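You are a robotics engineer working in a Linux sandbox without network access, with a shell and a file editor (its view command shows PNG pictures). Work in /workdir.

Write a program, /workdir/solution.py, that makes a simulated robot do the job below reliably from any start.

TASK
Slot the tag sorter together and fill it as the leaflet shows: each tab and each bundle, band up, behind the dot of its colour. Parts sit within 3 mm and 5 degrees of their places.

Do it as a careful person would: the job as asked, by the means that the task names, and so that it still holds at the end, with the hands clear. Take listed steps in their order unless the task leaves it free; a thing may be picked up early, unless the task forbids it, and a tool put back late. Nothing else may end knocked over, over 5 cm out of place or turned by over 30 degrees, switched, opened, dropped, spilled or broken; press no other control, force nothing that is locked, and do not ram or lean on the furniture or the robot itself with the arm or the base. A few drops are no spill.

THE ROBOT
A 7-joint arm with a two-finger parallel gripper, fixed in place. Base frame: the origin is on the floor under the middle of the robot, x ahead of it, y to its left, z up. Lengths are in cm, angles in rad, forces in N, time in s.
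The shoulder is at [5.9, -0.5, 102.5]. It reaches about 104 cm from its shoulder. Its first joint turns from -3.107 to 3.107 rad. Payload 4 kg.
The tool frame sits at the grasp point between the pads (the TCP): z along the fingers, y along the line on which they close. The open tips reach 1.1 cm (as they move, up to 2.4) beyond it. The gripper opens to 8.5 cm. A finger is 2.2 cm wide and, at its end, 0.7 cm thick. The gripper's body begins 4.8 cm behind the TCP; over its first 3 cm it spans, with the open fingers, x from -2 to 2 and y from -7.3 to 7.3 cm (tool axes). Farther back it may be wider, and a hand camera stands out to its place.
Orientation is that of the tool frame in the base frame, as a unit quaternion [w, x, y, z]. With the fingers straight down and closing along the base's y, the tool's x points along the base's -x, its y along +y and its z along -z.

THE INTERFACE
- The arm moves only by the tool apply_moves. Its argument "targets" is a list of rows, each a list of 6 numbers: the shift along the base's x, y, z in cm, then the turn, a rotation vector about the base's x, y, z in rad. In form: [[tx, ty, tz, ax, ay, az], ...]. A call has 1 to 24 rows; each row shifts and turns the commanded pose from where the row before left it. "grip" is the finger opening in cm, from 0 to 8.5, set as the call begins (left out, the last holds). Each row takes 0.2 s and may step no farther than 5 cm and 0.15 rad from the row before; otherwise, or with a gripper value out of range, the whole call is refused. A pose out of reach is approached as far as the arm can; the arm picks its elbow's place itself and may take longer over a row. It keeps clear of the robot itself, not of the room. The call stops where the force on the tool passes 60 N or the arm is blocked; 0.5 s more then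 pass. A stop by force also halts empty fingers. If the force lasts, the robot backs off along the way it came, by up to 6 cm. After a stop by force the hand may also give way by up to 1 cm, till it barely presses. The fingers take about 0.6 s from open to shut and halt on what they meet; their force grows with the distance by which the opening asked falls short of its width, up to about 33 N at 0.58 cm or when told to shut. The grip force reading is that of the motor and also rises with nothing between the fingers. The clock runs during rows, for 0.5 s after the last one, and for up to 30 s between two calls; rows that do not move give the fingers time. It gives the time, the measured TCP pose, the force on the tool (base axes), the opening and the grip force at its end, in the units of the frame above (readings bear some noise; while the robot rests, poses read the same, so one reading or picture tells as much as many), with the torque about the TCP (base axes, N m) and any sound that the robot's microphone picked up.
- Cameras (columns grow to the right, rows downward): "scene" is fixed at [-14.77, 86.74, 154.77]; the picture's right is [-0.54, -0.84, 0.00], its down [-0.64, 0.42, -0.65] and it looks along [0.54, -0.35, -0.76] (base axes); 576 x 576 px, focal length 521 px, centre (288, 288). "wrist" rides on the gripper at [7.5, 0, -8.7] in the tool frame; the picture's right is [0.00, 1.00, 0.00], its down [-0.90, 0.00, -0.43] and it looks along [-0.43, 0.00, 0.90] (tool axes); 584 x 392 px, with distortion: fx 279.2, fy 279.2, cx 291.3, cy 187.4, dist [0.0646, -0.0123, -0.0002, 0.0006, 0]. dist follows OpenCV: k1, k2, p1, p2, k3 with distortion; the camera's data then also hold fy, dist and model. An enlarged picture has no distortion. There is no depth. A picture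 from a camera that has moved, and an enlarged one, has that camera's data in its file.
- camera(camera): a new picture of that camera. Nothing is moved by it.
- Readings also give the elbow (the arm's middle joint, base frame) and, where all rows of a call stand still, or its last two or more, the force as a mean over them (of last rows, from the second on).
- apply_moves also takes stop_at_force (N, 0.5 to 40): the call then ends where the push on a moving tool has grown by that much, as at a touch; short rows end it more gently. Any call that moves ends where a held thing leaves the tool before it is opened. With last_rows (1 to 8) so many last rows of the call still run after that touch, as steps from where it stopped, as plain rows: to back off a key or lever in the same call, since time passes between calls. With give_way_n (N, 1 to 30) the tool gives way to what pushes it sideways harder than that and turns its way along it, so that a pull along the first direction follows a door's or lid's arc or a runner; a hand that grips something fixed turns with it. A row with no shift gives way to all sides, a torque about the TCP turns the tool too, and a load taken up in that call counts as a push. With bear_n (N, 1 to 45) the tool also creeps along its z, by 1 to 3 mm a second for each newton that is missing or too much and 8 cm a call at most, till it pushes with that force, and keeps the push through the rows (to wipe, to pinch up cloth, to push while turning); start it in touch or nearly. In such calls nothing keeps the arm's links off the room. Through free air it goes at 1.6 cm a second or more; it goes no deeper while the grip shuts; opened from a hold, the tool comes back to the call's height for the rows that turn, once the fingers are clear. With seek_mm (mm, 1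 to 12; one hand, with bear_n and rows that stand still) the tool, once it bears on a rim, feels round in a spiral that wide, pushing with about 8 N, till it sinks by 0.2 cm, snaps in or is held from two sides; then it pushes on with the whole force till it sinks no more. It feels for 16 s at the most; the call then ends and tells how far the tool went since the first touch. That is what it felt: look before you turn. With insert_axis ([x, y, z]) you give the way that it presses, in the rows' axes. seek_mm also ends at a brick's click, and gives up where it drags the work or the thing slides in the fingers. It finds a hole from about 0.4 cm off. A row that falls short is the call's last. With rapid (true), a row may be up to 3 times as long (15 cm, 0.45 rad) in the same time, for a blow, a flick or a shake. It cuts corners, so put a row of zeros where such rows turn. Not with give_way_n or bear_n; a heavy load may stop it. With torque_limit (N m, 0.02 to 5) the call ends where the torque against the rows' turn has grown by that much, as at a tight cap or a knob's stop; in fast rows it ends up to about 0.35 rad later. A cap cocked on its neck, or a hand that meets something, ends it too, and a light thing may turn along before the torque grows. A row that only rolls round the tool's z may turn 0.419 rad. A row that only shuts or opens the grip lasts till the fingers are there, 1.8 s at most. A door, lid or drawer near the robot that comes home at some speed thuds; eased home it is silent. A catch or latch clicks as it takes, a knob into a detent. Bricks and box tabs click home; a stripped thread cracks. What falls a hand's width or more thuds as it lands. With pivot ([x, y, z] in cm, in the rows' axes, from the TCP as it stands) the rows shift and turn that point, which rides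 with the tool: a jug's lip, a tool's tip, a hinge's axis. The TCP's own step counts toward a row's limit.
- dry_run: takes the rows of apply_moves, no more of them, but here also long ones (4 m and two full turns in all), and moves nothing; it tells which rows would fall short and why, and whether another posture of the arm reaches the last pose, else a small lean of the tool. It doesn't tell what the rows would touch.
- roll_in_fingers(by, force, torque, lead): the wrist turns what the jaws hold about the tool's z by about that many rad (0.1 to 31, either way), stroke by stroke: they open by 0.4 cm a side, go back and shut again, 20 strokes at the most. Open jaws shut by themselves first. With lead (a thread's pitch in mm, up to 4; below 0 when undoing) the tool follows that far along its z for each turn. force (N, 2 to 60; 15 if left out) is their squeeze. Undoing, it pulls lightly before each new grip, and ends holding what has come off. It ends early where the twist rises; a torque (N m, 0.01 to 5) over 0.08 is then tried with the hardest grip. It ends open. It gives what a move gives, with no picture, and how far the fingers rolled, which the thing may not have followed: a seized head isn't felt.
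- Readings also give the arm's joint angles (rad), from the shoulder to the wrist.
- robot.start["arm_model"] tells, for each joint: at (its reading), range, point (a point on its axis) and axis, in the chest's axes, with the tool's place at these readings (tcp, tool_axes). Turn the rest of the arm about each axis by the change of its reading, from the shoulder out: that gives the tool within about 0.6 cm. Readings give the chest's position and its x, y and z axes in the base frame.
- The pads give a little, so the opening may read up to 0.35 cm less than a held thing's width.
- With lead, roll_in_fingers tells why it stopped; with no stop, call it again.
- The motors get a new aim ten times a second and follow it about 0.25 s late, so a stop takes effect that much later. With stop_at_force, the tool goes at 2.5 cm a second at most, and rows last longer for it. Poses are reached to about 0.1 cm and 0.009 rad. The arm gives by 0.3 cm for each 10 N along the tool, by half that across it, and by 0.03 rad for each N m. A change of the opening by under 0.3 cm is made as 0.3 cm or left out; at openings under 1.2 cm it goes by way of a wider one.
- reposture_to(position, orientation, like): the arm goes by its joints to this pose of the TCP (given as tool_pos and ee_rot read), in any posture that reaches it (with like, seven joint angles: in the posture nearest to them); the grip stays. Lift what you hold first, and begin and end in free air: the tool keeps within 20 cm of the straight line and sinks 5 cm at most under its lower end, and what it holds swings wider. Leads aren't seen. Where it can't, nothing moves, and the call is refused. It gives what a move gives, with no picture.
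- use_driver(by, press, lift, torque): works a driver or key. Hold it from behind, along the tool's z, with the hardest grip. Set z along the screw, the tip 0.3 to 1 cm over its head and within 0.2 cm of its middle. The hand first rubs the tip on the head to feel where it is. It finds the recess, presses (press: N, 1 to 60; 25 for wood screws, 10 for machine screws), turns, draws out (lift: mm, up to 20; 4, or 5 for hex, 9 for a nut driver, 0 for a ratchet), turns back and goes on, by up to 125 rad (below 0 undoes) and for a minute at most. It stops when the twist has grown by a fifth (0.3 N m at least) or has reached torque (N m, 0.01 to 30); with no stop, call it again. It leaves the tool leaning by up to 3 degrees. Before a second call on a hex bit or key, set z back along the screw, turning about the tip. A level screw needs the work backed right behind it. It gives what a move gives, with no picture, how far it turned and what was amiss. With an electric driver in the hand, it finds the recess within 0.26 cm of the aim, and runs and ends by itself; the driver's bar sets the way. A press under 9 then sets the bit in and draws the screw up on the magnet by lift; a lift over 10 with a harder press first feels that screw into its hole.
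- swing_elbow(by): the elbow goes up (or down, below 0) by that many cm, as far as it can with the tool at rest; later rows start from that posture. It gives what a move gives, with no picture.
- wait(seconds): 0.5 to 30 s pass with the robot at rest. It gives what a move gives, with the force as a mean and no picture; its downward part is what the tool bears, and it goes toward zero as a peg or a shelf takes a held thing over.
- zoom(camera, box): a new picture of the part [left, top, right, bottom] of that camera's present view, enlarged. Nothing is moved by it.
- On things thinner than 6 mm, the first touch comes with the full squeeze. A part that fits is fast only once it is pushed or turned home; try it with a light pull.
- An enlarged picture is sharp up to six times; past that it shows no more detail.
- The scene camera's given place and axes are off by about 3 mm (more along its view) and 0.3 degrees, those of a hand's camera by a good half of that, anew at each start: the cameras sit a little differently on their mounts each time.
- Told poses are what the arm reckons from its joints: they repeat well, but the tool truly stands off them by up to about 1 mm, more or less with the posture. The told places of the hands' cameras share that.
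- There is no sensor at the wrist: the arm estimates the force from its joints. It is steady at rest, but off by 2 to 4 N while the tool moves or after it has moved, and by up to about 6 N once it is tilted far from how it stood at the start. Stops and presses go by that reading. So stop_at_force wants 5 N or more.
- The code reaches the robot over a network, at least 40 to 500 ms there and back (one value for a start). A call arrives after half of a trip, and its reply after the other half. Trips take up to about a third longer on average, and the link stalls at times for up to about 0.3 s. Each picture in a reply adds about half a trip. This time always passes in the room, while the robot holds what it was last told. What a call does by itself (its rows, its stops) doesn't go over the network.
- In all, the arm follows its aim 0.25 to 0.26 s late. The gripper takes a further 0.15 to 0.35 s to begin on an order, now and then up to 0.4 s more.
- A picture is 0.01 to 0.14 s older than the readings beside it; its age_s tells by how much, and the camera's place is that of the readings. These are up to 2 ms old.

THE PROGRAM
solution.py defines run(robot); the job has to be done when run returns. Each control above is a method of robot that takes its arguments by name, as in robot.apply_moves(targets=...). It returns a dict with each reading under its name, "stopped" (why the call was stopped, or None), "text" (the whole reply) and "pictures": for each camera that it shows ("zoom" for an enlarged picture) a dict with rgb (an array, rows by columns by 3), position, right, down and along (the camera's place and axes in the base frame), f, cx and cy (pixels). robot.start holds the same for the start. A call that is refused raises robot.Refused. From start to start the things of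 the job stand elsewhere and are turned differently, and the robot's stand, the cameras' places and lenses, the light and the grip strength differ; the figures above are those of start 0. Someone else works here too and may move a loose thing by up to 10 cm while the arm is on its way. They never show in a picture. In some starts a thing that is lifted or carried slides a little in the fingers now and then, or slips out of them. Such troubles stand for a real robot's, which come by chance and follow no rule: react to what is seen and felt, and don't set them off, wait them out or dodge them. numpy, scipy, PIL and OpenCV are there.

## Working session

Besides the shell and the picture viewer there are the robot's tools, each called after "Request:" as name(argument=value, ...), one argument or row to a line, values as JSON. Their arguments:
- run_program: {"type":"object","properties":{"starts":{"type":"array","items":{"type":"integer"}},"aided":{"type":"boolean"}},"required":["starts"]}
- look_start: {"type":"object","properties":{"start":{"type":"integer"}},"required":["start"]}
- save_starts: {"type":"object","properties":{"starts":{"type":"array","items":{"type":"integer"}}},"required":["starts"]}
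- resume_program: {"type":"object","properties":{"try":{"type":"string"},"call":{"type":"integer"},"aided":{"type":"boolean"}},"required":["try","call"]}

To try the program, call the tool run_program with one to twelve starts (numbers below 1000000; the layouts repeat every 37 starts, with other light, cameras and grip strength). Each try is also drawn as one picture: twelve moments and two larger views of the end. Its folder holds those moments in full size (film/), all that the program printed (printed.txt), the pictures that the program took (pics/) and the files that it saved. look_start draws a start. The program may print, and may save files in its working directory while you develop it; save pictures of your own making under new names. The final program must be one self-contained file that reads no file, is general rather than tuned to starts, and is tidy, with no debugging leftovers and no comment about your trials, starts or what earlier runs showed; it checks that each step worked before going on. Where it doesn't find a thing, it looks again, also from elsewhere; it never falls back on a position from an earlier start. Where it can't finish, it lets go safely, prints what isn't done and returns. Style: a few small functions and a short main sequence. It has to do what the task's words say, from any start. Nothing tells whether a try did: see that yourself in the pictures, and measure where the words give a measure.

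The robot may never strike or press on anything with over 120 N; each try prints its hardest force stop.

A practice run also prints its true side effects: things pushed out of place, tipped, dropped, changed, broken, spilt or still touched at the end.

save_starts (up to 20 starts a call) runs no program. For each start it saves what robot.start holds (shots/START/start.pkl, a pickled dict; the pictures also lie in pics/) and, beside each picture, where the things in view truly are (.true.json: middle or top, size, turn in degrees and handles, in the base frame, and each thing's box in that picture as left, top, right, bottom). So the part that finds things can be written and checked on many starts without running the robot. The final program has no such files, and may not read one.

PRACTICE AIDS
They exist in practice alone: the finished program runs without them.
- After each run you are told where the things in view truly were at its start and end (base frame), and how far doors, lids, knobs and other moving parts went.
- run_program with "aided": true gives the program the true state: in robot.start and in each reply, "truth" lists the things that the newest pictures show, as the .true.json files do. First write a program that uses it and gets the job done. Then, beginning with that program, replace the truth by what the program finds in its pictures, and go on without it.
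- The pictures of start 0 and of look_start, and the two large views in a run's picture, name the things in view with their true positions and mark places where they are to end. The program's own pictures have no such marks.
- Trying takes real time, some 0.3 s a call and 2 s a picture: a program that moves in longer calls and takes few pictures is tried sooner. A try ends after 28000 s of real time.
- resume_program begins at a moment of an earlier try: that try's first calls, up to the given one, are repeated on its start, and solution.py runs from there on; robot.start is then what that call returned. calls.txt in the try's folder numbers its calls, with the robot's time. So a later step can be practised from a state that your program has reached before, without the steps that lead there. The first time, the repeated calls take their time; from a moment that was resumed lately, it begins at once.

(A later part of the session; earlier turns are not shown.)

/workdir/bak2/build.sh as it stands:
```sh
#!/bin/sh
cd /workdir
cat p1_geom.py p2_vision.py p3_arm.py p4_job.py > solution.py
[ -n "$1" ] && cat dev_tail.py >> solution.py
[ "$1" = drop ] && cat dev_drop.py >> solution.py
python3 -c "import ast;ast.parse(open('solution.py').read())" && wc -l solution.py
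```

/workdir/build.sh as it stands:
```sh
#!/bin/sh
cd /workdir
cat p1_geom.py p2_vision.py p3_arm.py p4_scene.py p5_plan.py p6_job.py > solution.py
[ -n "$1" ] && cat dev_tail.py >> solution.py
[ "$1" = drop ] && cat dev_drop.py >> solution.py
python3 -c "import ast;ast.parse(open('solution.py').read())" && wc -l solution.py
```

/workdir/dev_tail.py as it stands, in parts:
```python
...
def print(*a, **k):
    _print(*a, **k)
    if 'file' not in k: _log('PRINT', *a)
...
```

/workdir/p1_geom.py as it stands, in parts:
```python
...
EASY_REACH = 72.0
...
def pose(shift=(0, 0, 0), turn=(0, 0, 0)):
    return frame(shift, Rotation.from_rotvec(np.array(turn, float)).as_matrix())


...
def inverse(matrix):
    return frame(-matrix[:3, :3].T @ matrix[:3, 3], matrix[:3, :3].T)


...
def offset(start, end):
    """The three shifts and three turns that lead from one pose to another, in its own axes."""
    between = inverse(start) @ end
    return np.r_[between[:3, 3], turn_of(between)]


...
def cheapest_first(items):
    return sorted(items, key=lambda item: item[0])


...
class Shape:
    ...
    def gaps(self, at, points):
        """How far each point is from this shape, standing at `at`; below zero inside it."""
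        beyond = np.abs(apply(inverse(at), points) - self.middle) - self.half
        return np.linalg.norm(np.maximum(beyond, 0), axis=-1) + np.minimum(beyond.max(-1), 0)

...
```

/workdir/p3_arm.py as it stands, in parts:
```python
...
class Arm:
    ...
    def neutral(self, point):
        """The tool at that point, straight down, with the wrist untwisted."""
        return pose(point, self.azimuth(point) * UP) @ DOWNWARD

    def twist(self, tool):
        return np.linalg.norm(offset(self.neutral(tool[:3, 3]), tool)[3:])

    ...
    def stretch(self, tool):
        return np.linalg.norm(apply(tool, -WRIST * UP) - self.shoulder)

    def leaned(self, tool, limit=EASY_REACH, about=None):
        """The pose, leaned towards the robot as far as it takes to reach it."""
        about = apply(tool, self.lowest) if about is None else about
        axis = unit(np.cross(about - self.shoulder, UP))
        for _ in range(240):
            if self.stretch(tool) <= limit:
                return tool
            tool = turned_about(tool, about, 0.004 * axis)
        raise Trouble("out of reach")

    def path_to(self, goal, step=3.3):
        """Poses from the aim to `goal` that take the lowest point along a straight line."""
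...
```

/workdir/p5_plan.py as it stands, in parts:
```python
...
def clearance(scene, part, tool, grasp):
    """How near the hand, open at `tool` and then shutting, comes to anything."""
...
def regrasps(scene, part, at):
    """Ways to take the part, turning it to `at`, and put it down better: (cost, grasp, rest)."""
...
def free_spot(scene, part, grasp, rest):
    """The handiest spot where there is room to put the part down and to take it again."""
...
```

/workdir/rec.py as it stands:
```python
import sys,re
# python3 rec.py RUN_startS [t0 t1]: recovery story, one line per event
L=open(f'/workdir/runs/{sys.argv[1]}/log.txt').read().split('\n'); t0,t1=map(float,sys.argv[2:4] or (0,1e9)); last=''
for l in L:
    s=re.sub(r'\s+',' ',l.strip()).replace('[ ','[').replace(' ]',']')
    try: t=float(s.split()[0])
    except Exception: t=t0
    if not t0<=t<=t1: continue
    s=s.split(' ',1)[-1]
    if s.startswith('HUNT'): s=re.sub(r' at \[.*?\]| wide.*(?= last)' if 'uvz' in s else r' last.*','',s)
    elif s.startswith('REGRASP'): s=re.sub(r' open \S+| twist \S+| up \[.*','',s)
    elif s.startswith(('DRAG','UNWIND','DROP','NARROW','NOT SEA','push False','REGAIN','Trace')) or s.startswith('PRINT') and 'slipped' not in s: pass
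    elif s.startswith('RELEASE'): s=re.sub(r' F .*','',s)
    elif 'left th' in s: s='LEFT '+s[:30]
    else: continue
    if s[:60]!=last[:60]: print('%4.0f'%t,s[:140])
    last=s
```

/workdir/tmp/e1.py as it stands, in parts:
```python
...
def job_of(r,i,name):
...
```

```bash
cd /workdir && cat p5_plan.py
```

```text
# ---------------------------------------------------------------- planning

def clearance(scene, part, tool, grasp):
    """How near the hand, open at `tool` and then shutting, comes to anything."""
    axis = apply(tool, np.outer((0, -12, -24), UP))
    others = [(shape, at) for shape, at in scene.solids([part]) + scene.stands
              if shape.distance(at, axis) < 14]
    gap = room(hand_at(tool, grasp.opening), [*others, part.body])
    if gap > 0 and others:
        gap = min(gap, room(gripper_at(tool, grasp.width), others) + 0.2)
    return gap


def way_to(scene, tool):
    """Poses that lead from high over `tool` down to it, at last along the fingers."""
    arm, before = scene.arm, tool @ pose(-APPROACH * UP)
    high = raised(before, scene.overhead + 9 - before[2, 3])
    return [arm.leaned(arm.neutral(high[:3, 3])), arm.leaned(high), before, tool]


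def top_grasps(scene, part):
    """Grasps of the part's top that are in reach, as (cost, pose to tip it to, grasp)."""
    kind, shape = part.kind, part.kind.shape
    foot = apply(part.at, shape.foot + 0.6 * UP)
    lean = np.degrees(np.arcsin(part.at[2, 1]))
    rolls = np.arange(-6, 6.5, 0.5) if abs(lean) < 8 else [lean]
    entry = raised(scene.goal(part), kind.entry + 0.6)
    styles = ((0, kind.depth, kind.opening), (8, kind.depth, shape.thickness + 0.9),
              (16, 0.7 * kind.depth, shape.thickness + 0.9))
    for roll, pitch, (price, depth, opening) in itertools.product(rolls, range(-28, 29, 2), styles):
        tipped = turned_about(part.at, foot, np.radians(roll - lean) * part.at[:3, 0])
        tool = top_grasp(HERE, depth, np.radians(pitch))
        stretch = max(scene.arm.stretch(at @ tool) for at in (tipped @ pose(2 * UP), entry))
        cost = (price + 3 * abs(roll) + 0.15 * abs(pitch) + 4 * max(stretch - EASY_REACH, 0)
                + 100 * max(stretch - REACH + 0.1, 0))
        if stretch < REACH + 0.3:
            yield cost, tipped, Grasp(inverse(tool), shape.thickness, opening)


def plan_grasp(scene, part):
    """The pose to tip the part to and the grasp to seat it with; None if it must be stood up."""
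    if part.at[2, 2] < 0.6:
        return None
    floor = scene.floor(part)
    for _, tipped, grasp in cheapest_first(top_grasps(scene, part)):
        tool = tipped @ inverse(grasp.hold)
        if grasp.lowest(tool) > floor + 0.3 and clearance(scene, part, tool, grasp) > 0.15:
            return (tipped, grasp) if is_upright(part.at) or scene.arm.reaches([tool]) else None
    return None


def regrasps(scene, part, at):
    """Ways to take the part, turning it to `at`, and put it down better: (cost, grasp, rest)."""
    arm, shape, floor = scene.arm, part.kind.shape, scene.floor(part)
    for area, hold, width in pinches(shape):
        tool = at @ inverse(hold)
        across = 2 * np.abs(apply(inverse(tool) @ part.at, shape.corners)[:, 1]).max()
        grasp = Grasp(hold, width, across + 1, across - width)
        if (tool[2, 2] > -0.3 or across > WIDEST or arm.stretch(tool) > REACH - 0.5
                or grasp.lowest(tool) < floor - 0.1):
            continue
        cost = (2 * (1 + tool[2, 2]) ** 2 + 0.2 * arm.twist(tool) - min(area, 2) ** 0.5
                + 0.1 * np.linalg.norm(apply(hold, shape.middle) - UP) + scene.rng.uniform(0, 0.2))
        for rest in rests(shape):
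            down = scene.mat @ rest @ inverse(hold)
            gap, lying = grasp.lowest(down) - scene.mat[2, 3], 1 - rest[2, 2]
            if down[2, 2] < -0.2 and gap > 0.6 - 1.6 * lying:
                price = 2 * (1 + down[2, 2]) ** 2 + 3 * lying
                yield cost + price, grasp, raised(rest, max(0.4 - gap, 0.4 * lying))


def next_grasp(scene, part, at):
    """About where the hand will be when it takes the part from `at`, as (tool, opening)."""
    if at[2, 2] < 0.5:
        tips = pose(at[:3, 3] - at[:3, 2], np.arctan2(*-at[1::-1, 2]) * UP)
        return top_grasp(tips, 0, -0.8), part.kind.shape.length + 1
    tools = [top_grasp(scene.facing(at), part.kind.depth, pitch) for pitch in (0, 0.4, -0.4)]
    return min(tools, key=lambda tool: max(scene.arm.stretch(tool), 71)), part.kind.opening


def spots(scene, rest):
    """Where a part may stand behind the sorter, or lie across a rack, as (pose, margin)."""
    if rest[2, 2] < 0.5:
        return [(frame(at[:3, 3], scene.mat[:3, :3]) @ rest, 0.3)
                for shape, at in scene.stands if shape is DIVIDER.stand]
    return [(scene.mat @ pose((x, y, 0), k * np.pi / 12 * UP) @ rest, 1.5)
            for x, y, k in itertools.product(range(-30, 31, 6), (8, 11, 14), range(24))]


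def free_spot(scene, part, grasp, rest):
    """The handiest spot where there is room to put the part down and to take it again."""
    arm, solids, found = scene.arm, scene.solids([part]), []
    for at, margin in spots(scene, rest):
        tool, (after, opening) = at @ inverse(grasp.hold), next_grasp(scene, part, at)
        if max(arm.stretch(tool), arm.stretch(after)) < EASY_REACH:
            cost = arm.twist(tool) + arm.twist(after) + scene.rng.uniform(0, 0.3)
            found.append((cost, at, margin, tool, after, opening))
    roomy = ((at, tool) for _, at, margin, tool, after, opening in cheapest_first(found)
             if room([(part.kind.shape, at), *hand_at(tool, grasp.opening)],
                     solids + scene.stands) > margin and room(hand_at(after, opening), solids) > 1)
    return next((at for at, tool in itertools.islice(roomy, 8)
                 if arm.reaches(way_to(scene, tool))), None)


def plan_regrasp(scene, part):
    """The pose that gripping turns the part to, the grasp, and the pose to put it down in."""
    for skew, margin in ((0, 0.22), (0.3, 0.1), (-0.3, 0.1), (0.6, 0.1), (-0.6, 0.1)):
        at, tried = turned_about(part.at, part.middle, skew * UP), set()
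        for _, grasp, rest in cheapest_first(regrasps(scene, part, at)):
            tool, way = at @ inverse(grasp.hold), np.r_[grasp.hold[:3, :3], rest[:3, :3]].tobytes()
            if way not in tried and clearance(scene, part, tool, grasp) > margin:
                tried.add(way)
                if scene.arm.reaches(way_to(scene, tool)):
                    spot = free_spot(scene, part, grasp, rest)
                    if spot is not None:
                        return at, grasp, spot
    return None


def slides(scene, part, others):
    """Shifts that would take a fallen part into more open ground, as (cost, shift)."""
    for k, length in itertools.product(range(16), (3, 6)):
        shift = length * (scene.mat @ pose(turn=k * np.pi / 8 * UP))[:3, 0]
        gaps = [room([(part.kind.shape, pose(shift * share) @ part.at)], others)
                for share in (0.25, 0.5, 0.75, 1)]
        x, y, _ = apply(inverse(scene.mat), part.middle + shift)
        if min(gaps) > -0.15 and abs(x) < 36 and -9.5 < y < 16:
            yield scene.rng.uniform(0, 0.6) - min(gaps[-1], 2.5) - length / 10, shift


def plan_push(scene, part):
    """Where to put the shut fingers beside a fallen part, and where to push it to."""
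    arm, others = scene.arm, scene.solids([part]) + scene.stands
    shifts = [shift for _, shift in cheapest_first(slides(scene, part, others))]
    levels = np.arange(scene.floor(part) + 0.2, part.middle[2] + 1, 0.3)
    sides, turns, gaps = (0, 1.5, -1.5, 3, -3, 4, -4), np.radians((0, 90, 45, -45)), (1.7, 1.2)
    for side, shift, turn, level, gap in itertools.product(sides, shifts, turns, levels, gaps):
        line = ((*part.middle[:2], level) + side * np.cross(UP, unit(shift))
                + np.outer(np.arange(-8, 0, 0.1), unit(shift)))
        start = line[np.argmax(part.kind.shape.gaps(part.at, line) < gap)]
        way = [arm.leaned(arm.neutral(tips) @ pose(-TIP * UP, turn * UP))
               for tips in np.linspace(start, start + shift + 0.5 * gap * unit(shift), 6)]
        way = [raised(tool, level - bottom(gripper_at(tool, 0))) for tool in way]
        if (room(hand_at(way[0], 0), [part.body]) > 0.15
                and any(room(gripper_at(tool, 0), [part.body]) < -0.1 for tool in way[:4])
                and all(room(hand_at(tool, 0), others) > 0.1 for tool in way)):
            return way[0], way[-1]
    raise Trouble("the fingers cannot get at it")
```

```bash
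cd /workdir && cat p6_job.py
```

```text
# ---------------------------------------------------------------- handling

def take(scene, part, at, grasp):
    """Grips the part, which that tips to the pose `at`, and lifts it a little."""
    arm, tool = scene.arm, at @ inverse(grasp.hold)
    before = tool @ pose(-APPROACH * UP)
    hover = raised(before, max(scene.overhead - bottom(hand_at(before, grasp.opening)), 0))
    arm.move(arm.leaned(hover), grip=grasp.opening)
    arm.move(before)
    if arm.feel(tool, 10) and offset(arm.tool, tool)[2] > 0.7:
        raise Trouble("the fingers met something on their way round it")
    arm.grip(0)
    if not -0.25 < arm.reading["grip_width"] - grasp.width < 0.25 + grasp.slack:
        raise Trouble("the fingers did not close on its faces")
    x, _, z, _, pitch, _ = offset(tool, arm.tool)
    arm.load, arm.width = part.kind.shape, grasp.width
    arm.hold = inverse(pose((x, 0, z), (0, pitch, 0))) @ grasp.hold
    arm.move(pose(2 * (at[:3, 2] if is_upright(at) else UP)) @ tool, step=0.6)


def carry(scene, part, goal):
    """Takes the held part to above `goal`, higher than all that stands along the way."""
    arm, shape = scene.arm, part.kind.shape
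    way = np.linspace(apply(arm.tool, arm.lowest), goal[:3, 3], 30) * (1, 1, 0)
    height = 2 + max(at[2, 3] for other, at in scene.solids([part])
                     if other.distance(at, way + at[2, 3] * UP) < shape.length / 2 + 3)
    arm.rise(height)
    above = raised(goal, height + shape.height - goal[2, 3])
    arm.move(arm.leaned(above @ inverse(arm.hold)))


def see_hold(arm, view, taken, loose):
    """Measures how the part sits in the fingers, as it may have slid since it was taken."""
    at, quality = fit([(arm.load, HERE)], arm.tool @ taken @ pose(-0.7 * UP), [view],
                      (0.25, 0.1, 1.2, 0, 0.03 * loose, 0),
                      (0.08, 0.1, 1.0, 0.004, 0.004 + 0.02 * loose, 0.006))
    if quality > 0.6:
        arm.hold = inverse(arm.tool) @ at


def line_up(scene, part, taken, nudge, loose):
    """Brings the held part to just over its seat and looks at both; returns the seat."""
    arm, entry = scene.arm, part.kind.entry
    for _ in range(3):
        arm.feel(raised(scene.goal(part), entry + 1.6) @ inverse(arm.hold), 8)
        view = arm.look()
        see_hold(arm, view, taken, loose)
        if scene.track([view], [(arm.load, arm.tool @ arm.hold)]):
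            seat = scene.goal(part) @ pose((*nudge, 0))
            over = raised(seat, entry + 0.5 + 0.5 * loose) @ inverse(arm.hold)
            arm.feel(over, 8)
            arm.trim(arm.leaned(over, REACH))
            return seat
        scene.regain()
        carry(scene, part, scene.goal(part))
    raise Trouble("its seat does not look as it should")


def push_home(arm, seat, sway):
    """Lowers the held part into `seat`, rubbing it lengthwise by `sway` if an end rides up.

    Tells whether it went all the way.
    """
    for rub, slack in ((False, 0.15), (True, 0.3)):
        if rub:
            pressed = raised(arm.tool @ arm.hold, -0.5)
            arm.follow([pressed @ pose((x, 0, 0)) @ inverse(arm.hold)
                        for x in sway * np.sin(np.arange(17) * np.pi / 8)], 30)
        arm.feel(raised(seat, -0.8) @ inverse(arm.hold), 12, step=0.35)
        if (arm.tool @ arm.hold)[2, 3] < seat[2, 3] + slack:
            return True
    return False


def insert(scene, part):
    """Seats the held part, shifting it a little after each jam."""
    taken = scene.arm.hold
    for attempt, nudge in enumerate([(0, 0), (0, 0), *part.kind.nudges]):
        seat = line_up(scene, part, taken, nudge, loose=attempt > 0)
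        if push_home(scene.arm, seat, sway=0.45 if attempt else 0.25):
            return
    raise Trouble("it jams in its seat")


def let_go(arm, part, opening):
    """Opens the fingers and draws them back."""
    if arm.load:
        part.at, arm.load = arm.tool @ arm.hold, None
    arm.grip(opening)
    arm.move(arm.leaned(arm.aim @ pose(-APPROACH * UP), REACH), step=1.2)


def stand_up(scene, part, at, grasp, spot):
    """Takes the part and puts it down at `spot`."""
    arm, there = scene.arm, way_to(scene, at @ inverse(grasp.hold))
    arm.move(there[1])
    take(scene, part, at, grasp)
    tool = spot @ inverse(arm.hold)
    onward = way_to(scene, tool)
    for goal in (there[1], there[0], *onward[:2], raised(tool, 1.5)):
        arm.move(goal)
    for height in (0.6, -0.15):
        arm.feel(raised(tool, height), 7, step=0.25)
    let_go(arm, part, grasp.opening)
    for goal in onward[1::-1]:
        arm.move(goal)


def push_aside(scene, part, start, end):
    """Pushes a fallen part along the mat with the shut fingers."""
    arm = scene.arm
    arm.move(way_to(scene, start)[1], grip=0)
    arm.move(raised(start, 3))
    arm.feel(raised(start, -0.3), 7, step=0.25)
    height = (arm.tool - start)[2, 3] + 0.2
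    arm.move(raised(start, height))
    arm.feel(raised(end, height), 15)
    part.at = pose((arm.tool - start)[:3, 3] * (0.8, 0.8, 0)) @ part.at
    arm.rise(scene.overhead)
    arm.grip(part.kind.opening)


# ----------------------------------------------------------------- the job

def fit_in(scene, part, tipped, grasp):
    take(scene, part, tipped, grasp)
    carry(scene, part, scene.goal(part))
    insert(scene, part)
    let_go(scene.arm, part, part.kind.opening)
    part.near = None
    scene.inspect(part)


def free(scene, part):
    """One move towards having a fallen or hemmed-in part upright in the open."""
    if part.kind is WALL:
        raise Trouble("it is too long to be stood up")
    scene.arm.move(way_to(scene, scene.arm.neutral(part.at[:3, 3]))[0])
    plan = None if part.stuck else plan_regrasp(scene, part)
    part.stuck = plan is not None
    if plan:
        stand_up(scene, part, *plan)
    elif is_upright(part.at):
        raise Trouble("it is hemmed in")
    else:
        push_aside(scene, part, *plan_push(scene, part))
    part.near, part.stuck = part.middle, False


def recover(scene, part, source):
    """After a mishap: puts back what the hand still holds, and notes where to look for it."""
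    arm = scene.arm
    if arm.load:
        carry(scene, part, source)
        arm.feel(raised(source, -0.5) @ inverse(arm.hold), 10)
    back = source[:3, 3] - arm.tool[:3, 3]
    part.at, part.near = source, arm.tool[:3, 3] + back * min(0.5, 6 / np.linalg.norm(back))
    let_go(arm, part, min(max(arm.reading["grip_width"] + 1, part.kind.opening), FULLY_OPEN))
    arm.rise(scene.overhead + 6)
    arm.move(arm.leaned(arm.neutral(arm.aim[:3, 3])))


def install(scene, part):
    """One try at getting the part to its place, or if it has fallen, on to its foot."""
    scene.locate(part)
    if part.seated:
        return
    scene.arm.unwind(scene.sorter[:3, 3])
    source = part.at
    try:
        plan = plan_grasp(scene, part)
        if plan:
            fit_in(scene, part, *plan)
        else:
            free(scene, part)
    except Trouble as trouble:
        print(f"{part}: {trouble}")
        recover(scene, part, source)
        scene.locate(part)


def urgency(scene, part):
    """First what lies on the base, then free parts, then fallen ones, last hemmed-in ones."""
    if part.at is None:
        return 4, 0
    distance = np.linalg.norm(part.at[:3, 3] - scene.arm.shoulder)
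    if room([part.body], [(BASE, raised(scene.sorter, height)) for height in (0, 2, 4)]) < 0.2:
        return 0, distance
    if not is_upright(part.at):
        return 2, distance
    fingers = gripper_at(*next_grasp(scene, part, part.at))[:4]
    return 1 if room(fingers, scene.solids([part])) > 0.3 else 3, distance


def do_step(scene, step):
    """Seats all parts of one step of the leaflet; one that keeps failing waits for the others."""
    tries = dict.fromkeys(step, 0)
    while not all(part.seated for part in step):
        part = min((part for part in step if not part.seated),
                   key=lambda part: (tries[part] // 3, *urgency(scene, part)))
        tries[part] += 1
        if tries[part] > TRIES or scene.arm.reading["time_s"] > PATIENCE:
            raise Trouble(f"gave up on the {part}")
        install(scene, part)


def withdraw(scene):
    """Puts what the hand may still hold on the mat behind the sorter, and leaves it high up."""
    arm = scene.arm
    with suppress(Trouble, scene.robot.Refused):
        if arm.load:
            arm.rise(scene.overhead)
            aside = apply(scene.mat, (0, 10, 0)) - apply(arm.aim, arm.lowest)
            arm.move(arm.leaned(pose(aside * (1, 1, 0)) @ arm.aim))
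            arm.feel(raised(arm.aim, aside[2] - 1), 8)
            arm.load = None
        arm.grip(min(arm.reading["grip_width"] + 1.5, FULLY_OPEN))
        if scene.sorter is not None:
            arm.rise(scene.overhead + 8)


def build(scene):
    """Goes through the leaflet once and checks the result. Tells whether all is in place."""
    if not scene.steps:
        scene.survey()
    for step in scene.steps:
        do_step(scene, step)
    scene.inspect_all()
    return all(part.seated for part in scene.parts)


def run(robot):
    scene = Scene(robot)
    for _ in range(ROUNDS):
        try:
            if build(scene):
                print("The sorter is built and filled.")
                return
        except (Trouble, robot.Refused) as trouble:
            print(f"Stopped: {trouble}")
        finally:
            withdraw(scene)
    missing = [str(part) for part in scene.parts if not part.seated]
    print(f"Not in place: {', '.join(missing)}" if missing else "The job is not done.")
```

```bash
cd /workdir && cat tmp/e1.py; cat dev_tail.py | head -120; python3 rec.py 027_start56 | cut -c1-160 | head -60
```

```text
# offline planner: python3 tmp/e1.py RUN:pic:name ...
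import pickle,sys,time,os
for f in ('p1_geom','p2_vision','p3_arm','p4_scene','p5_plan','p6_job'): exec(open(f'/workdir/{f}.py').read())
np.set_printoptions(precision=2,suppress=True,linewidth=170)
class R:
    start=pickle.load(open('shots/0/start.pkl','rb')); n=0
    def dry_run(self,targets): R.n+=1; return dict(text='')
_C={}
def job_of(r,i,name):
    if r not in _C: _C.clear(); _C[r]=pickle.load(open(f'runs/{r}/data.pkl','rb'))
    D=_C[r]; d=D[i+1]
    d0=[x for x in D if x['parts'] and x['parts'][0][1] is not None][0]
    j=Scene(R()); j.steps=leaflet([n.split()[0] for n,_,_ in d0['parts'] if n.endswith('tab')]); j.sorter=d0['sorter']
    for p,(n,at,se) in zip(j.parts,d0['parts']): p.at=at
    j.map_stands(); j.sorter=d['sorter']
    for p,(n,at,se) in zip(j.parts,d['parts']): p.at=at; p.seated=se
    me=min((p for p in j.parts if str(p)==name and p.at is not None and not p.seated),key=lambda p:p.at[2,2])
    return j,me
def report(j,p):
    t=time.process_time(); plan=plan_grasp(j,p)
    head='%-10s up %s uv %s'%(p,p.at[2,:3],offset(j.mat,p.at@pose(p.kind.shape.foot/2))[:3])
    if plan: print(head,'DIRECT pitch %.0f open %.1f'%(np.degrees(np.arcsin(plan[1].hold[0,2])),plan[1].opening),flush=True); return
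    try:
        plan=None if os.environ.get('DRAG') else plan_regrasp(j,p)
        if plan is None:
            a,b=plan_push(j,p); print(head,'DRAG from',offset(j.mat,a@pose(TIP*UP))[:2],(b-a)[:3,3]@j.mat[:3,:3],'level %.2f'%(bottom(gripper_at(a,0))-j.mat[2,3]),'z',a[:3,2]@j.arm.neutral(a[:3,3])[:3,:3],'%.0fs'%(time.process_time()-t),flush=True); return
        at,g,spot=plan; tool=at@inverse(g.hold); dn=spot@inverse(g.hold)
        print(head,'w %.1f open %.1f tilt %.0f->%.0f twist %.1f->%.1f room %.2f'%(g.width,g.opening,np.degrees(np.arccos(-tool[2,2]*.99999)),np.degrees(np.arccos(-dn[2,2]*.99999)),j.arm.twist(tool),j.arm.twist(dn),clearance(j,p,tool,g)),'upright' if spot[2,2]>.9 else 'LYING',offset(j.mat,spot)[:2],'%.0fs'%(time.process_time()-t),flush=True)
        return spot
    except Trouble as e: print(head,e,'%.0fs'%(time.process_time()-t),flush=True)
if __name__=='__main__':
  for a in sys.argv[1:]:
    r,i,n=a.split(':'); report(*job_of(r,int(i),n))


# ======================= DEV LOGGING (not in the final program)
import pickle, functools, traceback, time as _t
np.set_printoptions(precision=2, suppress=True, linewidth=200)
_LOG = open('log.txt', 'w'); _D = []; _J = [None]; _stack = []; _Z = [None]
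def _log(*a):
    print('%6.1f' % _J[0].arm.reading['time_s'] if _J[0] else '', ' ' * len(_stack), *a, file=_LOG, flush=True)
def _d6(a, b):
    o = offset(a, b); return np.r_[o[:3], np.degrees(o[3:])]
def _wrap(cls, name, after=None, before=False):
    f = getattr(cls, name) if cls else globals()[name]
    @functools.wraps(f)
    def g(self, *a, **k):
        if before: _log(name.upper(), *[x for x in a if isinstance(x, Part)])
        _stack.append(name)
        try: r = f(self, *a, **k)
        finally: _stack.pop()
        if after: after(self, r, *a, **k)
        return r
    if cls: setattr(cls, name, g)
    else: globals()[name] = g
class _Proxy:
    def __init__(s, r): s._r = r
    def __getattr__(s, n): return getattr(s._r, n)
    def zoom(s, **k): _Z[0] = s._r.zoom(**k); return _Z[0]
    def reposture_to(s, **k):
        q = _J[0].arm.reading['joint angles']
        try: r = s._r.reposture_to(**k)
        except Exception as e: _log('UNWIND refused', q, e); raise
        _log('UNWIND', q, r['joint angles'], r['stopped']); return r
_init = Scene.__init__
def _i(self, robot): _init(self, _Proxy(robot)); _J[0] = self
Scene.__init__ = _i
def _look(self, v, *a):
    r = self.reading; p = dict(_Z[0]['pictures']['zoom']); p['rgb'] = cv2.imencode('.png', np.asarray(p['rgb']))[1]; j = _J[0]
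    _D.append(dict(tag='/'.join(_stack), pic=p, tool=self.tool, mount=self.mount, cast=v.cast, width=r['grip_width'], truth=_Z[0].get('truth'), t=r['time_s'],
                   q=r['joint angles'], elbow=r['elbow'], hold=self.hold if self.load else None, sorter=j.sorter, parts=[(str(q), q.at, q.seated) for q in j.parts]))
_wrap(Arm, 'look', _look)
_fit = fit
def fit(pieces, start, views, span, spread, *a, **k):
    at, q = _fit(pieces, start, views, span, spread, *a, **k)
    if 'candidates' not in _stack and 'hunt' not in _stack: _log('fit', _stack[-1], 'pic', len(_D) - 1, _d6(start, at), 'q %.2f' % q)
    return at, q
def _rows(self, ok, path, **o):
    r = self.reading
    if not ok or np.abs(offset(path[-1], self.tool)[:3]).max() > .2:
        t = [l for l in r['text'].split('\n') if 'reach' in l]
        _log('rows', _stack[-2:], str(r['stopped'])[:40], t[0][:90] if t else '', 'left', _d6(self.tool, path[-1])[:3], 'F', r['force'], 'w', r['grip_width'], *(['q', r['joint angles'], 'elbow', r['elbow'], 'tcp', r['tool_pos'], str(r['stopped'])[15:90]] if r['stopped'] and 'force' not in r['stopped'] else []))
_wrap(Arm, 'run_rows', _rows)
_wrap(Arm, 'trim', lambda s, r, goal: _log('trim', _d6(goal, s.tool)))
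def _truth(self):
    T = self.reading.get('truth')
    if not T or not self.load: return ''
    at = self.tool @ self.hold; c = apply(at, self.load.middle)
    x = min((x for x in T if 'centre' in x), key=lambda x: np.linalg.norm(x['centre'] - c))
    return ('truth', x['name'], (x['centre'] - c) @ at[:3, :3], x.get('tilt'))
_wrap(None, 'push_home', lambda arm, ok, seat, **k: _log('push', ok, _d6(seat, arm.tool @ arm.hold), *_truth(arm)))
_wrap(None, 'see_hold', lambda arm, r, *a: _log('hold', *_truth(arm)) if _truth(arm) else None)
_wrap(None, 'take', lambda s, r, p, *a: _log('took', 'w', s.arm.reading['grip_width'], 'pitch %.0f' % np.degrees(np.arcsin(s.arm.hold[0, 2])), 'roll %.1f' % np.degrees(np.arcsin(s.arm.tool[2, 1])), *_truth(s.arm)))
_wrap(Scene, 'survey', lambda s, r: _log('mount', _d6(MOUNT, s.arm.mount), 'sorter', s.sorter[:3, 3], '%.2f' % np.degrees(yaw_of(s.sorter)), s.order, 'cast', s.arm.cast))
_wrap(Scene, 'find_parts', lambda s, r, v: _log('found', *['%s(%.1f,%.1f,%.1f)' % (str(p)[:3], *offset(s.sorter, p.at)[:3]) if p.at is not None else 'NO ' + str(p) for p in s.parts if not p.seated]))
_wrap(Scene, 'confirm', lambda s, r, p, v: None if p.seated else _log('NOT SEATED', p, None if p.at is None else _d6(s.goal(p), p.at)))
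def _where(s, p, at): return '' if at is None else 'uvz %s up %s' % (offset(s.mat, at @ pose(p.kind.shape.middle))[:3], at[2, :3])
_Q = [[], []]
_wrap(Scene, 'hunt', lambda s, r, p, pt: _log('HUNT', p, 'at', apply(inverse(s.mat), pt)[:2], 'pic', len(_D) - 1, '->', _where(s, p, r), 'wide', _Q[0], 'last', np.array(_Q[1][-(4 if p.kind is TAB else 2):])))
_ff = find_fallen; _ms = marks_share
def find_fallen(*a):
    r = _ff(*a); _Q[0] = np.array([q for q, _ in r[:3]]); return r
def marks_share(*a):
    r = _ms(*a); _Q[1].append(r); return r
def _pr(s, r, p):
    if r is None: return _log('REGRASP none')
    at, g, spot = r; t = at @ inverse(g.hold); d = spot @ inverse(g.hold)
    _log('REGRASP w %.1f open %.1f skew %.1f tilt %.0f->%.0f twist %.1f->%.1f' % (g.width, g.opening, np.linalg.norm(offset(at, p.at)[3:]), np.degrees(np.arccos(-t[2, 2])), np.degrees(np.arccos(-d[2, 2])), s.arm.twist(t), s.arm.twist(d)), 'area %.2f' % [a for a, h, _ in pinches(p.kind.shape) if h is g.hold][0], 'to', _where(s, p, spot))
_wrap(None, 'plan_regrasp', _pr)
_wrap(None, 'plan_grasp', lambda s, r, p: _log('NARROW', r[1].opening) if r and r[1].opening != p.kind.opening else None)
_wrap(Arm, 'reaches', lambda s, r, p: None if r else _log('dry no'))
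_wrap(None, 'stand_up', before=True); _wrap(None, 'free')
_wrap(None, 'push_aside', lambda s, r, p, a, b: _log('DRAG', p, 'tilt %.0f' % np.degrees(np.arccos(-a[2, 2] * .99999)), 'to', _where(s, p, p.at)))
_g = Arm.grip
def _grip(s, o):
    _g(s, o)
    if o == 0 and 'stand_up' in _stack: _log('GRIP', s.reading['grip_width'])
Arm.grip = _grip
_lg = let_go
def let_go(arm, part, o):
    if 'stand_up' in _stack: _log('RELEASE', *_truth(arm), 'F', arm.reading['force'])
    _lg(arm, part, o)
for _n in ('regain', 'inspect_all', 'wide_views', 'find_sorter'): _wrap(Scene, _n, before=True)
for _n in ('install', 'recover'): _wrap(None, _n, before=True)
for _n in ('measure', 'track', 'candidates', 'inspect'): _wrap(Scene, _n)
for _n in ('carry', 'line_up', 'let_go', 'fit_in'): _wrap(None, _n)
for _n in ('move', 'feel'): _wrap(Arm, _n)
_print = print
def print(*a, **k):
    _print(*a, **k)
    if 'file' not in k: _log('PRINT', *a)
_run = run
def run(robot):
    t = _t.process_time()
    try: _run(robot)
    except Exception: _log(traceback.format_exc()); raise
    finally:
        _log('cpu %.0f s, %d pictures' % (_t.process_time() - t, len(_D))); pickle.dump(_D, open('data.pkl', 'wb'))
 504 NARROW 1.74
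 588 LEFT rows ['carry', 'move'] stopped
 667 HUNT purple bundle pic 79 -> uvz [25.57 -9.59 4.52] up [-0. 0. 1.] last [0.69 0.63]
 741 HUNT purple bundle pic 91 -> uvz [25.58 -9.59 4.5] up [0. -0. 1.] last [0.6 0.59]
 834 LEFT rows ['carry', 'move'] stopped
 912 HUNT red bundle pic 111 -> uvz [32.81 -6.28 3.9] up [0.92 0.39 0.01] last [0.55 0.38]
1035 HUNT red bundle pic 127 -> uvz [32.81 -6.25 3.86] up [0.92 0.39 0.] last [0.57 0.37]
1041 REGRASP none
1041 PRINT red bundle: the fingers cannot get at it
1127 HUNT red bundle pic 139 -> uvz [32.84 -6.26 3.9] up [0.92 0.39 0.] last [0.74 0.42]
1202 HUNT red bundle pic 151 -> uvz [32.81 -6.26 3.88] up [0.92 0.39 0.01] last [0.48 0.37]
1208 REGRASP none
1208 PRINT red bundle: the fingers cannot get at it
1292 HUNT red bundle pic 163 -> uvz [32.81 -6.25 3.87] up [0.92 0.39 -0.] last [0.63 0.4]
1386 HUNT blue bundle pic 177 -> uvz [33.79 -3.43 4.61] up [0. 0.12 0.99] last [0.74 0.66]
1505 HUNT red bundle pic 191 -> uvz [32.82 -4.96 2.61] up [0. 1. 0.] last [0.43 0.32]
1510 REGRASP w 5.5 skew 0.0 tilt 30->60 area 3.08 to uvz [-30. 8. 4.5]
1539 LEFT rows ['stand_up', 'move'] stop
1572 HUNT red bundle at [-22.77 7.1] pic 197 -> wide []
1611 HUNT red bundle at [37.32 -4.89] pic 205 -> wide []
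1714 HUNT red bundle at [-18. 11.] pic 227 -> wide []
1789 HUNT red bundle pic 239 -> uvz [-34.48 6.88 0.98] up [0. -1. 0.] last [0.53 0.33]
1863 HUNT red bundle pic 251 -> uvz [-34.5 6.86 0.96] up [0.01 -1. 0.] last [0.59 0.33]
1884 DRAG red bundle tilt 0 to uvz [-34.46 12.33 0.96] up [0.01 -1. 0.]
1954 HUNT red bundle pic 263 -> uvz [-35.42 12.96 0.99] up [-0. -1. 0.] last [0.64 0.38]
1960 REGRASP w 5.5 skew 0.0 tilt 30->30 area 3.42 to uvz [-33.52 -9.48 2.6]
1993 RELEASE
2074 HUNT red bundle pic 275 -> uvz [-33.52 -9.41 2.2] up [0. -1. -0.] last [0.52 0.3]
2081 REGRASP w 5.5 skew 0.0 tilt 60->30 area 3.47 to uvz [-18. 11. 4.5]
2126 RELEASE
2211 HUNT red bundle pic 287 -> uvz [-18.04 11.04 4.51] up [0. -0. 1.] last [0.55 0.41]
2269 PRINT The sorter is built and filled.
```

View /workdir/runs/027_start46/film.png

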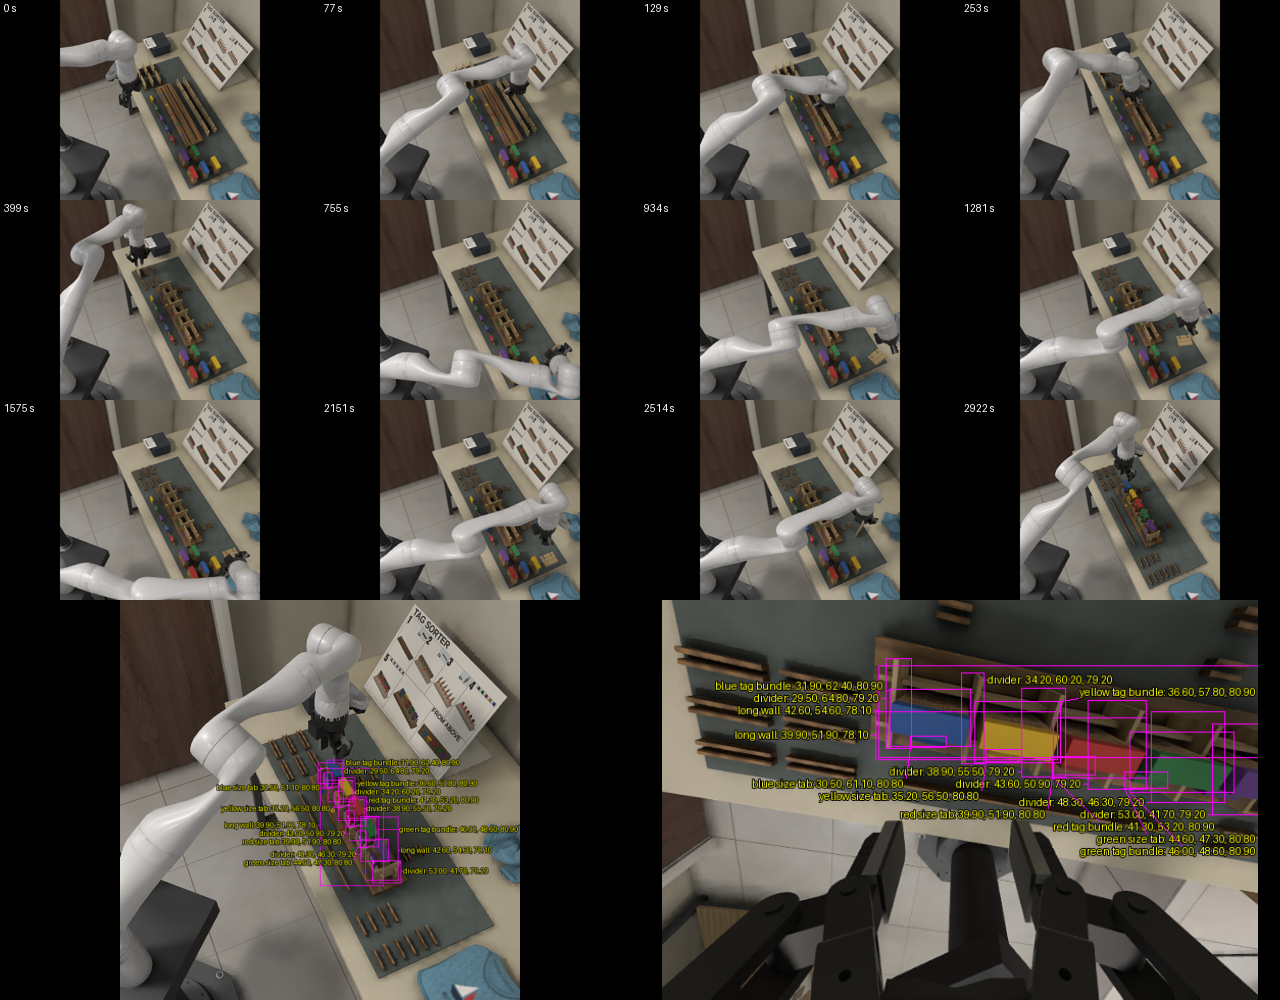

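```bash
cd /workdir && cat > tmp/e5.py <<'E'
import sys
sys.argv=sys.argv[:1]
exec(open('/workdir/tmp/e1.py').read().split("if __name__")[0])
import collections
for i in (124,136,172,184,196,256,316):
    j,p=job_of('027_start46',i,'divider')
    at=p.at; c=collections.Counter(); tried=set()
    print(i,'uv',offset(j.mat,p.at@pose(p.kind.shape.foot/2))[:3],'topdir',j.mat[:3,:3].T@p.at[:3,2],'stretch neutral %.1f'%j.arm.stretch(j.arm.neutral(p.middle)))
    for _,g,rest in cheapest_first(regrasps(j,p,at)):
        tool,way=at@inverse(g.hold),np.r_[g.hold[:3,:3],rest[:3,:3]].tobytes()
        c['n']+=1
        if way in tried: continue
        if clearance(j,p,tool,g)>.22:
            tried.add(way); c['clear']+=1
            if free_spot(j,p,g,rest) is not None: c['spot']+=1
    print('   ',dict(c),flush=True)
E
python3 tmp/e5.py; grep -c "dry no" runs/027_start46/log.txt; grep -n "dry no\|REGRASP" runs/027_start46/log.txt | head -40
```

```text
124 uv [28.32 13.47  0.25] topdir [0.97 0.25 0.  ] stretch neutral 78.3
    {'n': 6, 'clear': 1}
136 uv [34.95 10.98  0.25] topdir [0.98 0.2  0.  ] stretch neutral 77.5
    {'n': 6, 'clear': 1}
172 uv [21.22 15.17  0.22] topdir [ 0.99 -0.13 -0.  ] stretch neutral 78.9
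    {'n': 6, 'clear': 2}
184 uv [28.28 12.45  0.25] topdir [ 0.96 -0.28 -0.  ] stretch neutral 77.3
    {'n': 8, 'clear': 1}
196 uv [33.86 13.44  0.24] topdir [ 1.   -0.05  0.  ] stretch neutral 79.5
    {'n': 6, 'clear': 1}
256 uv [28.3  10.24  0.25] topdir [ 1.   -0.05  0.  ] stretch neutral 75.1
    {'n': 14, 'clear': 3, 'spot': 2}
316 uv [-24.81  -5.     1.65] topdir [ 0. -1.  0.] stretch neutral 69.6
    {'n': 676, 'clear': 22, 'spot': 17}
2
104: 556.9    REGRASP w 5.6 open 6.6 skew 0.0 tilt 36->0 twist 0.6->2.2 area 0.88 to uvz [-24.8   -5.05   1.8 ] up [0. 1. 0.]
111: 657.4     dry no
112: 657.4     dry no
113: 657.4    REGRASP w 7.0 open 8.0 skew 0.0 tilt 45->45 twist 2.6->1.3 area 0.79 to uvz [30.  14.   2.8] up [0. 0. 1.]
127: 930.4    REGRASP none
131:1014.2    REGRASP none
135:1096.4    REGRASP none
140:1179.3    REGRASP none
144:1264.1    REGRASP none
149:1348.9    REGRASP none
153:1433.1    REGRASP none
158:1514.1    REGRASP none
163:1600.2    REGRASP none
167:1683.2    REGRASP none
172:1770.2    REGRASP none
176:1856.0    REGRASP none
180:1939.3    REGRASP none
184:2026.7    REGRASP none
188:2108.7    REGRASP none
194:2197.4    REGRASP none
198:2284.1    REGRASP w 5.6 open 6.6 skew 0.0 tilt 0->0 twist 0.1->2.2 area 0.64 to uvz [-24.8   -5.05   1.8 ] up [0. 1. 0.]
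205:2385.4    REGRASP w 7.0 open 8.0 skew 0.0 tilt 45->45 twist 2.6->1.2 area 0.79 to uvz [18.  14.   2.8] up [0. 0. 1.]
```

```bash
cd /workdir && python3 - <<'E'
import re
s=open('p3_arm.py').read()
s=s.replace('''    def leaned(self, tool, limit=EASY_REACH, about=None):''','''    def excess(self, point):
        """How far that point is beyond the easy reach of the upright hand."""
        return max(self.stretch(self.neutral(point)) - EASY_REACH, 0)

    def leaned(self, tool, limit=EASY_REACH, about=None):''')
s=s.replace('''        return tool



# ---''','''        return tool


# ---''')
open('p3_arm.py','w').write(s)
s=open('p5_plan.py').read()
s=s.replace('''            cost = arm.twist(tool) + arm.twist(after) + scene.rng.uniform(0, 0.3)
''','''            cost = (arm.twist(tool) + arm.twist(after) + arm.excess(at[:3, 3]) / 5
                    + scene.rng.uniform(0, 0.3))
''')
s=s.replace('''    """Shifts that would take a fallen part into more open ground, as (cost, shift)."""''','''    """Shifts that would take a fallen part to nearer or more open ground, as (cost, shift)."""''')
s=s.replace('''            yield scene.rng.uniform(0, 0.6) - min(gaps[-1], 2.5) - length / 10, shift
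''','''            cost = scene.arm.excess(part.middle + shift) / 2 - min(gaps[-1], 2.5) - length / 10
            yield cost + scene.rng.uniform(0, 0.6), shift
''')
open('p5_plan.py','w').write(s)
E
tail -c 200 p3_arm.py | cat -A | tail -5; head -4 p4_scene.py | cat -A
python3 tmp/e1.py 027_start46:136:divider 027_start46:148:divider 027_start46:196:divider 027_start46:88:divider 027_start46:328:divider 2>&1 | cut -c1-220
grep -n "pic 1[0-3][0-9]" runs/027_start46/log.txt | head -3
```

```text
tool = self.leaned(turned_about(tool, target, tilt), about=target)$
            if min(apply(tool, self.lowest)[2], bottom(hand_at(tool, 0)) + 0.5) >= floor:$
                break$
        return tool$
$
$
$
# --------------------------------------------------------------- the scene$
$
divider    up [0. 1. 0.] uv [34.95 10.98  0.25] DRAG from [39.11 12.7 ] [-6.21 -2.33 -0.11] level 0.20 z [0.26 0.   0.97] 5s
divider    up [0. 1. 0.] uv [28.36 15.29  0.24] DRAG from [30.66 20.83] [-2.52 -5.87 -0.06] level 0.20 z [0.42 0.   0.91] 2s
divider    up [0. 1. 0.] uv [33.86 13.44  0.24] DRAG from [38.18 17.75] [-4.7  -4.44 -0.06] level 0.20 z [ 0.39 -0.    0.92] 2s
divider    up [ 0. -0.  1.] uv [29.95 14.05  2.84] DIRECT pitch -14 open 2.0
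divider    up [-0.  0.  1.] uv [17.97 14.03  2.93] DIRECT pitch -12 open 2.0
119: 776.5   HUNT divider at [29.95 14.05] pic 100 -> uvz [30.09 14.07  2.83] up [0. 0. 1.] wide [0.97 0.97 0.96] last [0.78 0.5 ]
124: 859.7   HUNT divider at [30.16 13.66] pic 112 -> uvz [33.24 15.28  0.24] up [0.   1.   0.01] wide [0.91 0.91 0.9 ] last [0.75 0.3 ]
126: 924.7   HUNT divider at [33.24 15.28] pic 124 -> uvz [33.26 15.3   0.25] up [0. 1. 0.] wide [0.92 0.91 0.9 ] last [0.76 0.29]
```

```bash
cd /workdir && python3 - <<'E'
s=open('p3_arm.py').read().rstrip('\n')+'\n'
open('p3_arm.py','w').write(s)
E
./build.sh; ls runs | sed 's/_start.*//' | uniq -c | tr '\n' ';'; echo; grep -H "slipped" runs/*/printed.txt | sed 's/runs\///; s/\/printed.txt//; s/: it slipped.*//' | awk -F: '{a[$1]=a[$1]", "$2} END{for(k in a) print k a[k]}' | sort | cut -c1-150; sed -n 360,480p solution.py
```

```text
1644 solution.py
      1 002;      1 004;      1 005;      1 006;      1 007;      1 008;      8 009;      2 010;      2 011;      2 012;      1 013;      1 014;      4 015;     10 016;      6 017;      1 018;      2 019;      6 020;      6 021;      6 022;      1 023;      6 024;      3 025;      3 026;     12 027;
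015_start10, green tab
015_start2, divider
016_start11, divider
016_start7, divider, yellow bundle
017_start18, divider
017_start22, red bundle
019_start17, divider, divider, divider, divider, divider, divider
019_start18, divider, divider, divider, divider
020_start23, red tab, blue tab, green tab, yellow tab, purple tab
020_start24, divider, blue tab, green tab, purple bundle, blue bundle, yellow bundle
020_start25, green tab, blue bundle, yellow bundle
020_start26, divider
020_start27, divider
020_start28, divider, green tab, red tab
021_start23, divider, divider, divider, blue tab, purple tab, green tab, red bundle
021_start25, blue tab, purple bundle, yellow bundle, green bundle
021_start26, divider, red tab, green tab, purple bundle, yellow bundle
021_start27, divider, divider
021_start28, green tab, purple bundle, green bundle
021_start29, wall, divider, blue tab, blue tab, yellow tab, yellow tab, red bundle, green bundle
022_start27, divider, divider, divider, blue tab
022_start30, divider, divider, divider
022_start31, divider, divider
022_start33, divider, divider, divider, yellow tab, purple bundle
022_start35, divider
024_start16, divider, purple bundle, blue bundle
024_start32, red bundle
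024_start36, divider, divider
025_start38, red bundle
025_start42, divider, divider, divider, divider
026_start38, red bundle
027_start46, divider, divider
027_start51, divider
027_start55, divider, divider
027_start56, purple bundle, red bundle, red bundle
    def rays(self, pixels):
        flat = (np.atleast_2d(pixels) - self.centre) / self.focal
        return np.c_[flat, np.ones(len(flat))] @ self.camera[:3, :3].T

    def shows(self, points, blockers=(), margin=5):
        pixels = self.project(points)
        seen = ((pixels > margin) & (pixels < self.size - 1 - margin)).all(1)
        for shape, at in blockers:
            seen &= ~shape.hides(at, points, self.camera[:3, 3])
        for shape, at in self.fingers:
            seen &= ~shape.hides(at, points, self.camera[:3, 3], skin=-0.03)
        return seen

    @cached_property
    def free(self):
        """1 where the picture is clear of the fingers and of its own border, else 0."""
        free = np.zeros(self.light.shape, np.float32)
        free[1:-1, 1:-1] = 1
        for shape, at in self.fingers:
            hull = cv2.convexHull(np.int32(self.project(apply(at, shape.corners))))
            cv2.fillConvexPoly(free, hull, 0)
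        return free

    @cached_property
    def edge_maps(self):
        """For 16 directions, how clear an edge (0 to 1) lies across each at each pixel."""
        across, down = (cv2.Sobel(self.smooth, -1, *d, scale=1 / 8) for d in ((1, 0), (0, 1)))
        xx, yy, xy = (across ** 2).sum(2), (down ** 2).sum(2), (across * down).sum(2)
        maps = []
        for angle in np.arange(16, dtype=np.float32) * np.float32(np.pi / 8):
            lead = (xx - yy) / 2 * np.cos(angle) + xy * np.sin(angle)
            edge = np.maximum(np.sqrt(np.abs((xx + yy) / 2 + lead))
                              - np.sqrt(np.abs((xx + yy) / 2 - lead)), 0)
            ridge = np.maximum(edge - cv2.GaussianBlur(edge, (0, 0), 4) / 2, 0)
            maps.append(ridge / (ridge + FAINT))
        return np.array(maps, np.float16)

    @cached_property
    def masks(self):
        """For each name in CHROMA, the pixels that are nearest to it."""
        nearest = np.argmin([((self.chroma - np.float32(c)) ** 2).sum(2)
                             for c in CHROMA.values()], axis=0)
        lit = self.smooth.max(2) ** 2 > 55
        return {name: lit & (nearest == k) for k, name in enumerate(CHROMA)}

    def mask(self, colour=""):
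        """1 where the picture shows that colour, or without one bare wood, else 0."""
        return np.float32(self.masks[colour] if colour else self.masks["wood"] | self.masks["pale"])


def sample(image, pixels):
    pixels = np.asarray(pixels, np.float32)
    pixels = pixels[None] if pixels.ndim == 2 else pixels
    return cv2.remap(image, pixels, None, cv2.INTER_LINEAR, borderMode=cv2.BORDER_REPLICATE)


def find_dots(view):
    """Coloured spots with wood round them, as (colour, pixel)."""
    wood, dots = view.mask(), []
    for colour in COLOURS:
        count, labels, stats, middles = cv2.connectedComponentsWithStats(
            view.masks[colour].astype(np.uint8))
        for k in range(1, count):
            left, top, width, height, area = stats[k]
            if area < 4 or min(left, top, *(view.size - [left + width, top + height])) < 5:
                continue
            box = np.s_[top - 5:top + height + 5, left - 5:left + width + 5]
            blob = (labels[box] == k).astype(np.uint8)
            near, far = (cv2.dilate(blob, np.ones((n, n))) > 0 for n in (5, 9))
            if wood[box][far & ~near].mean() > 0.35:
                dots.append((colour, middles[k]))
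    return dots


def find_row(view):
    """The sorter's pose and the order of its colours, from five evenly spaced dots.

    The leaflet's printed dots are too small: they seem to lie far below the table.
    """
    dots, rows = find_dots(view), []
    if len(dots) < len(DOTS):
        return None
    rays = view.rays([pixel for _, pixel in dots])
    flat = rays / np.maximum(-rays[:, 2:], 0.05)
    for first, last in itertools.permutations(range(len(dots)), 2):
        step = (flat[last] - flat[first]) / 4
        gaps = np.linalg.norm(flat[first] + np.arange(5)[:, None, None] * step - flat, axis=2)
        order = [dots[k][0] for k in gaps.argmin(1)]
        if len(set(order)) < 5 or gaps.min(1).max() > 0.08 * np.linalg.norm(step):
            continue
        middle = view.camera[:3, 3] + PITCH / np.linalg.norm(step) * flat[gaps.argmin(1)].mean(0)
        at = pose(middle, np.arctan2(step[1], step[0]) * UP) @ pose(-DOTS[2])
        behind, before = (sample(view.mask(), view.project(apply(at, DOTS + [0, side, 0]))).mean()
                          for side in (3.6, -3.0))
        if behind > max(before, 0.5) and at[2, 3] > LOWEST_TABLE:
            rows.append((at, order))
    return max(rows, key=lambda row: row[0][2, 3], default=None)


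def find_again(views, order, level):
    """The sorter's pose, at a known height, that the most dots in the views agree on."""
    dots, spots, found = [], [], []
    for view in views:
        eye = view.camera[:3, 3]
        for colour, pixel in find_dots(view):
            ray = view.rays(pixel)[0]
            dots.append(DOTS[order.index(colour)])
            spots.append(eye + ray * (level - eye[2]) / ray[2])
    for (dot, spot), (far_dot, far_spot) in itertools.permutations(zip(dots, spots), 2):
        if far_dot[0] - dot[0] > 1.5 * PITCH:
            yaw = np.arctan2(*(far_spot - spot)[1::-1])
            at = pose((spot + far_spot) / 2, yaw * UP) @ pose(-(dot + far_dot) / 2)
            found.append((np.sum(np.linalg.norm(apply(at, dots) - spots, axis=1) < 0.3), at))
    return best_first(found)[0][1] if found else None


def dot_sightings(views, at, order, slack):
    """The dots seen within `slack` cm of where they are expected, as (view, dot, pixel)."""
    found = []
    for view in views:
        for colour, pixel in find_dots(view):
```

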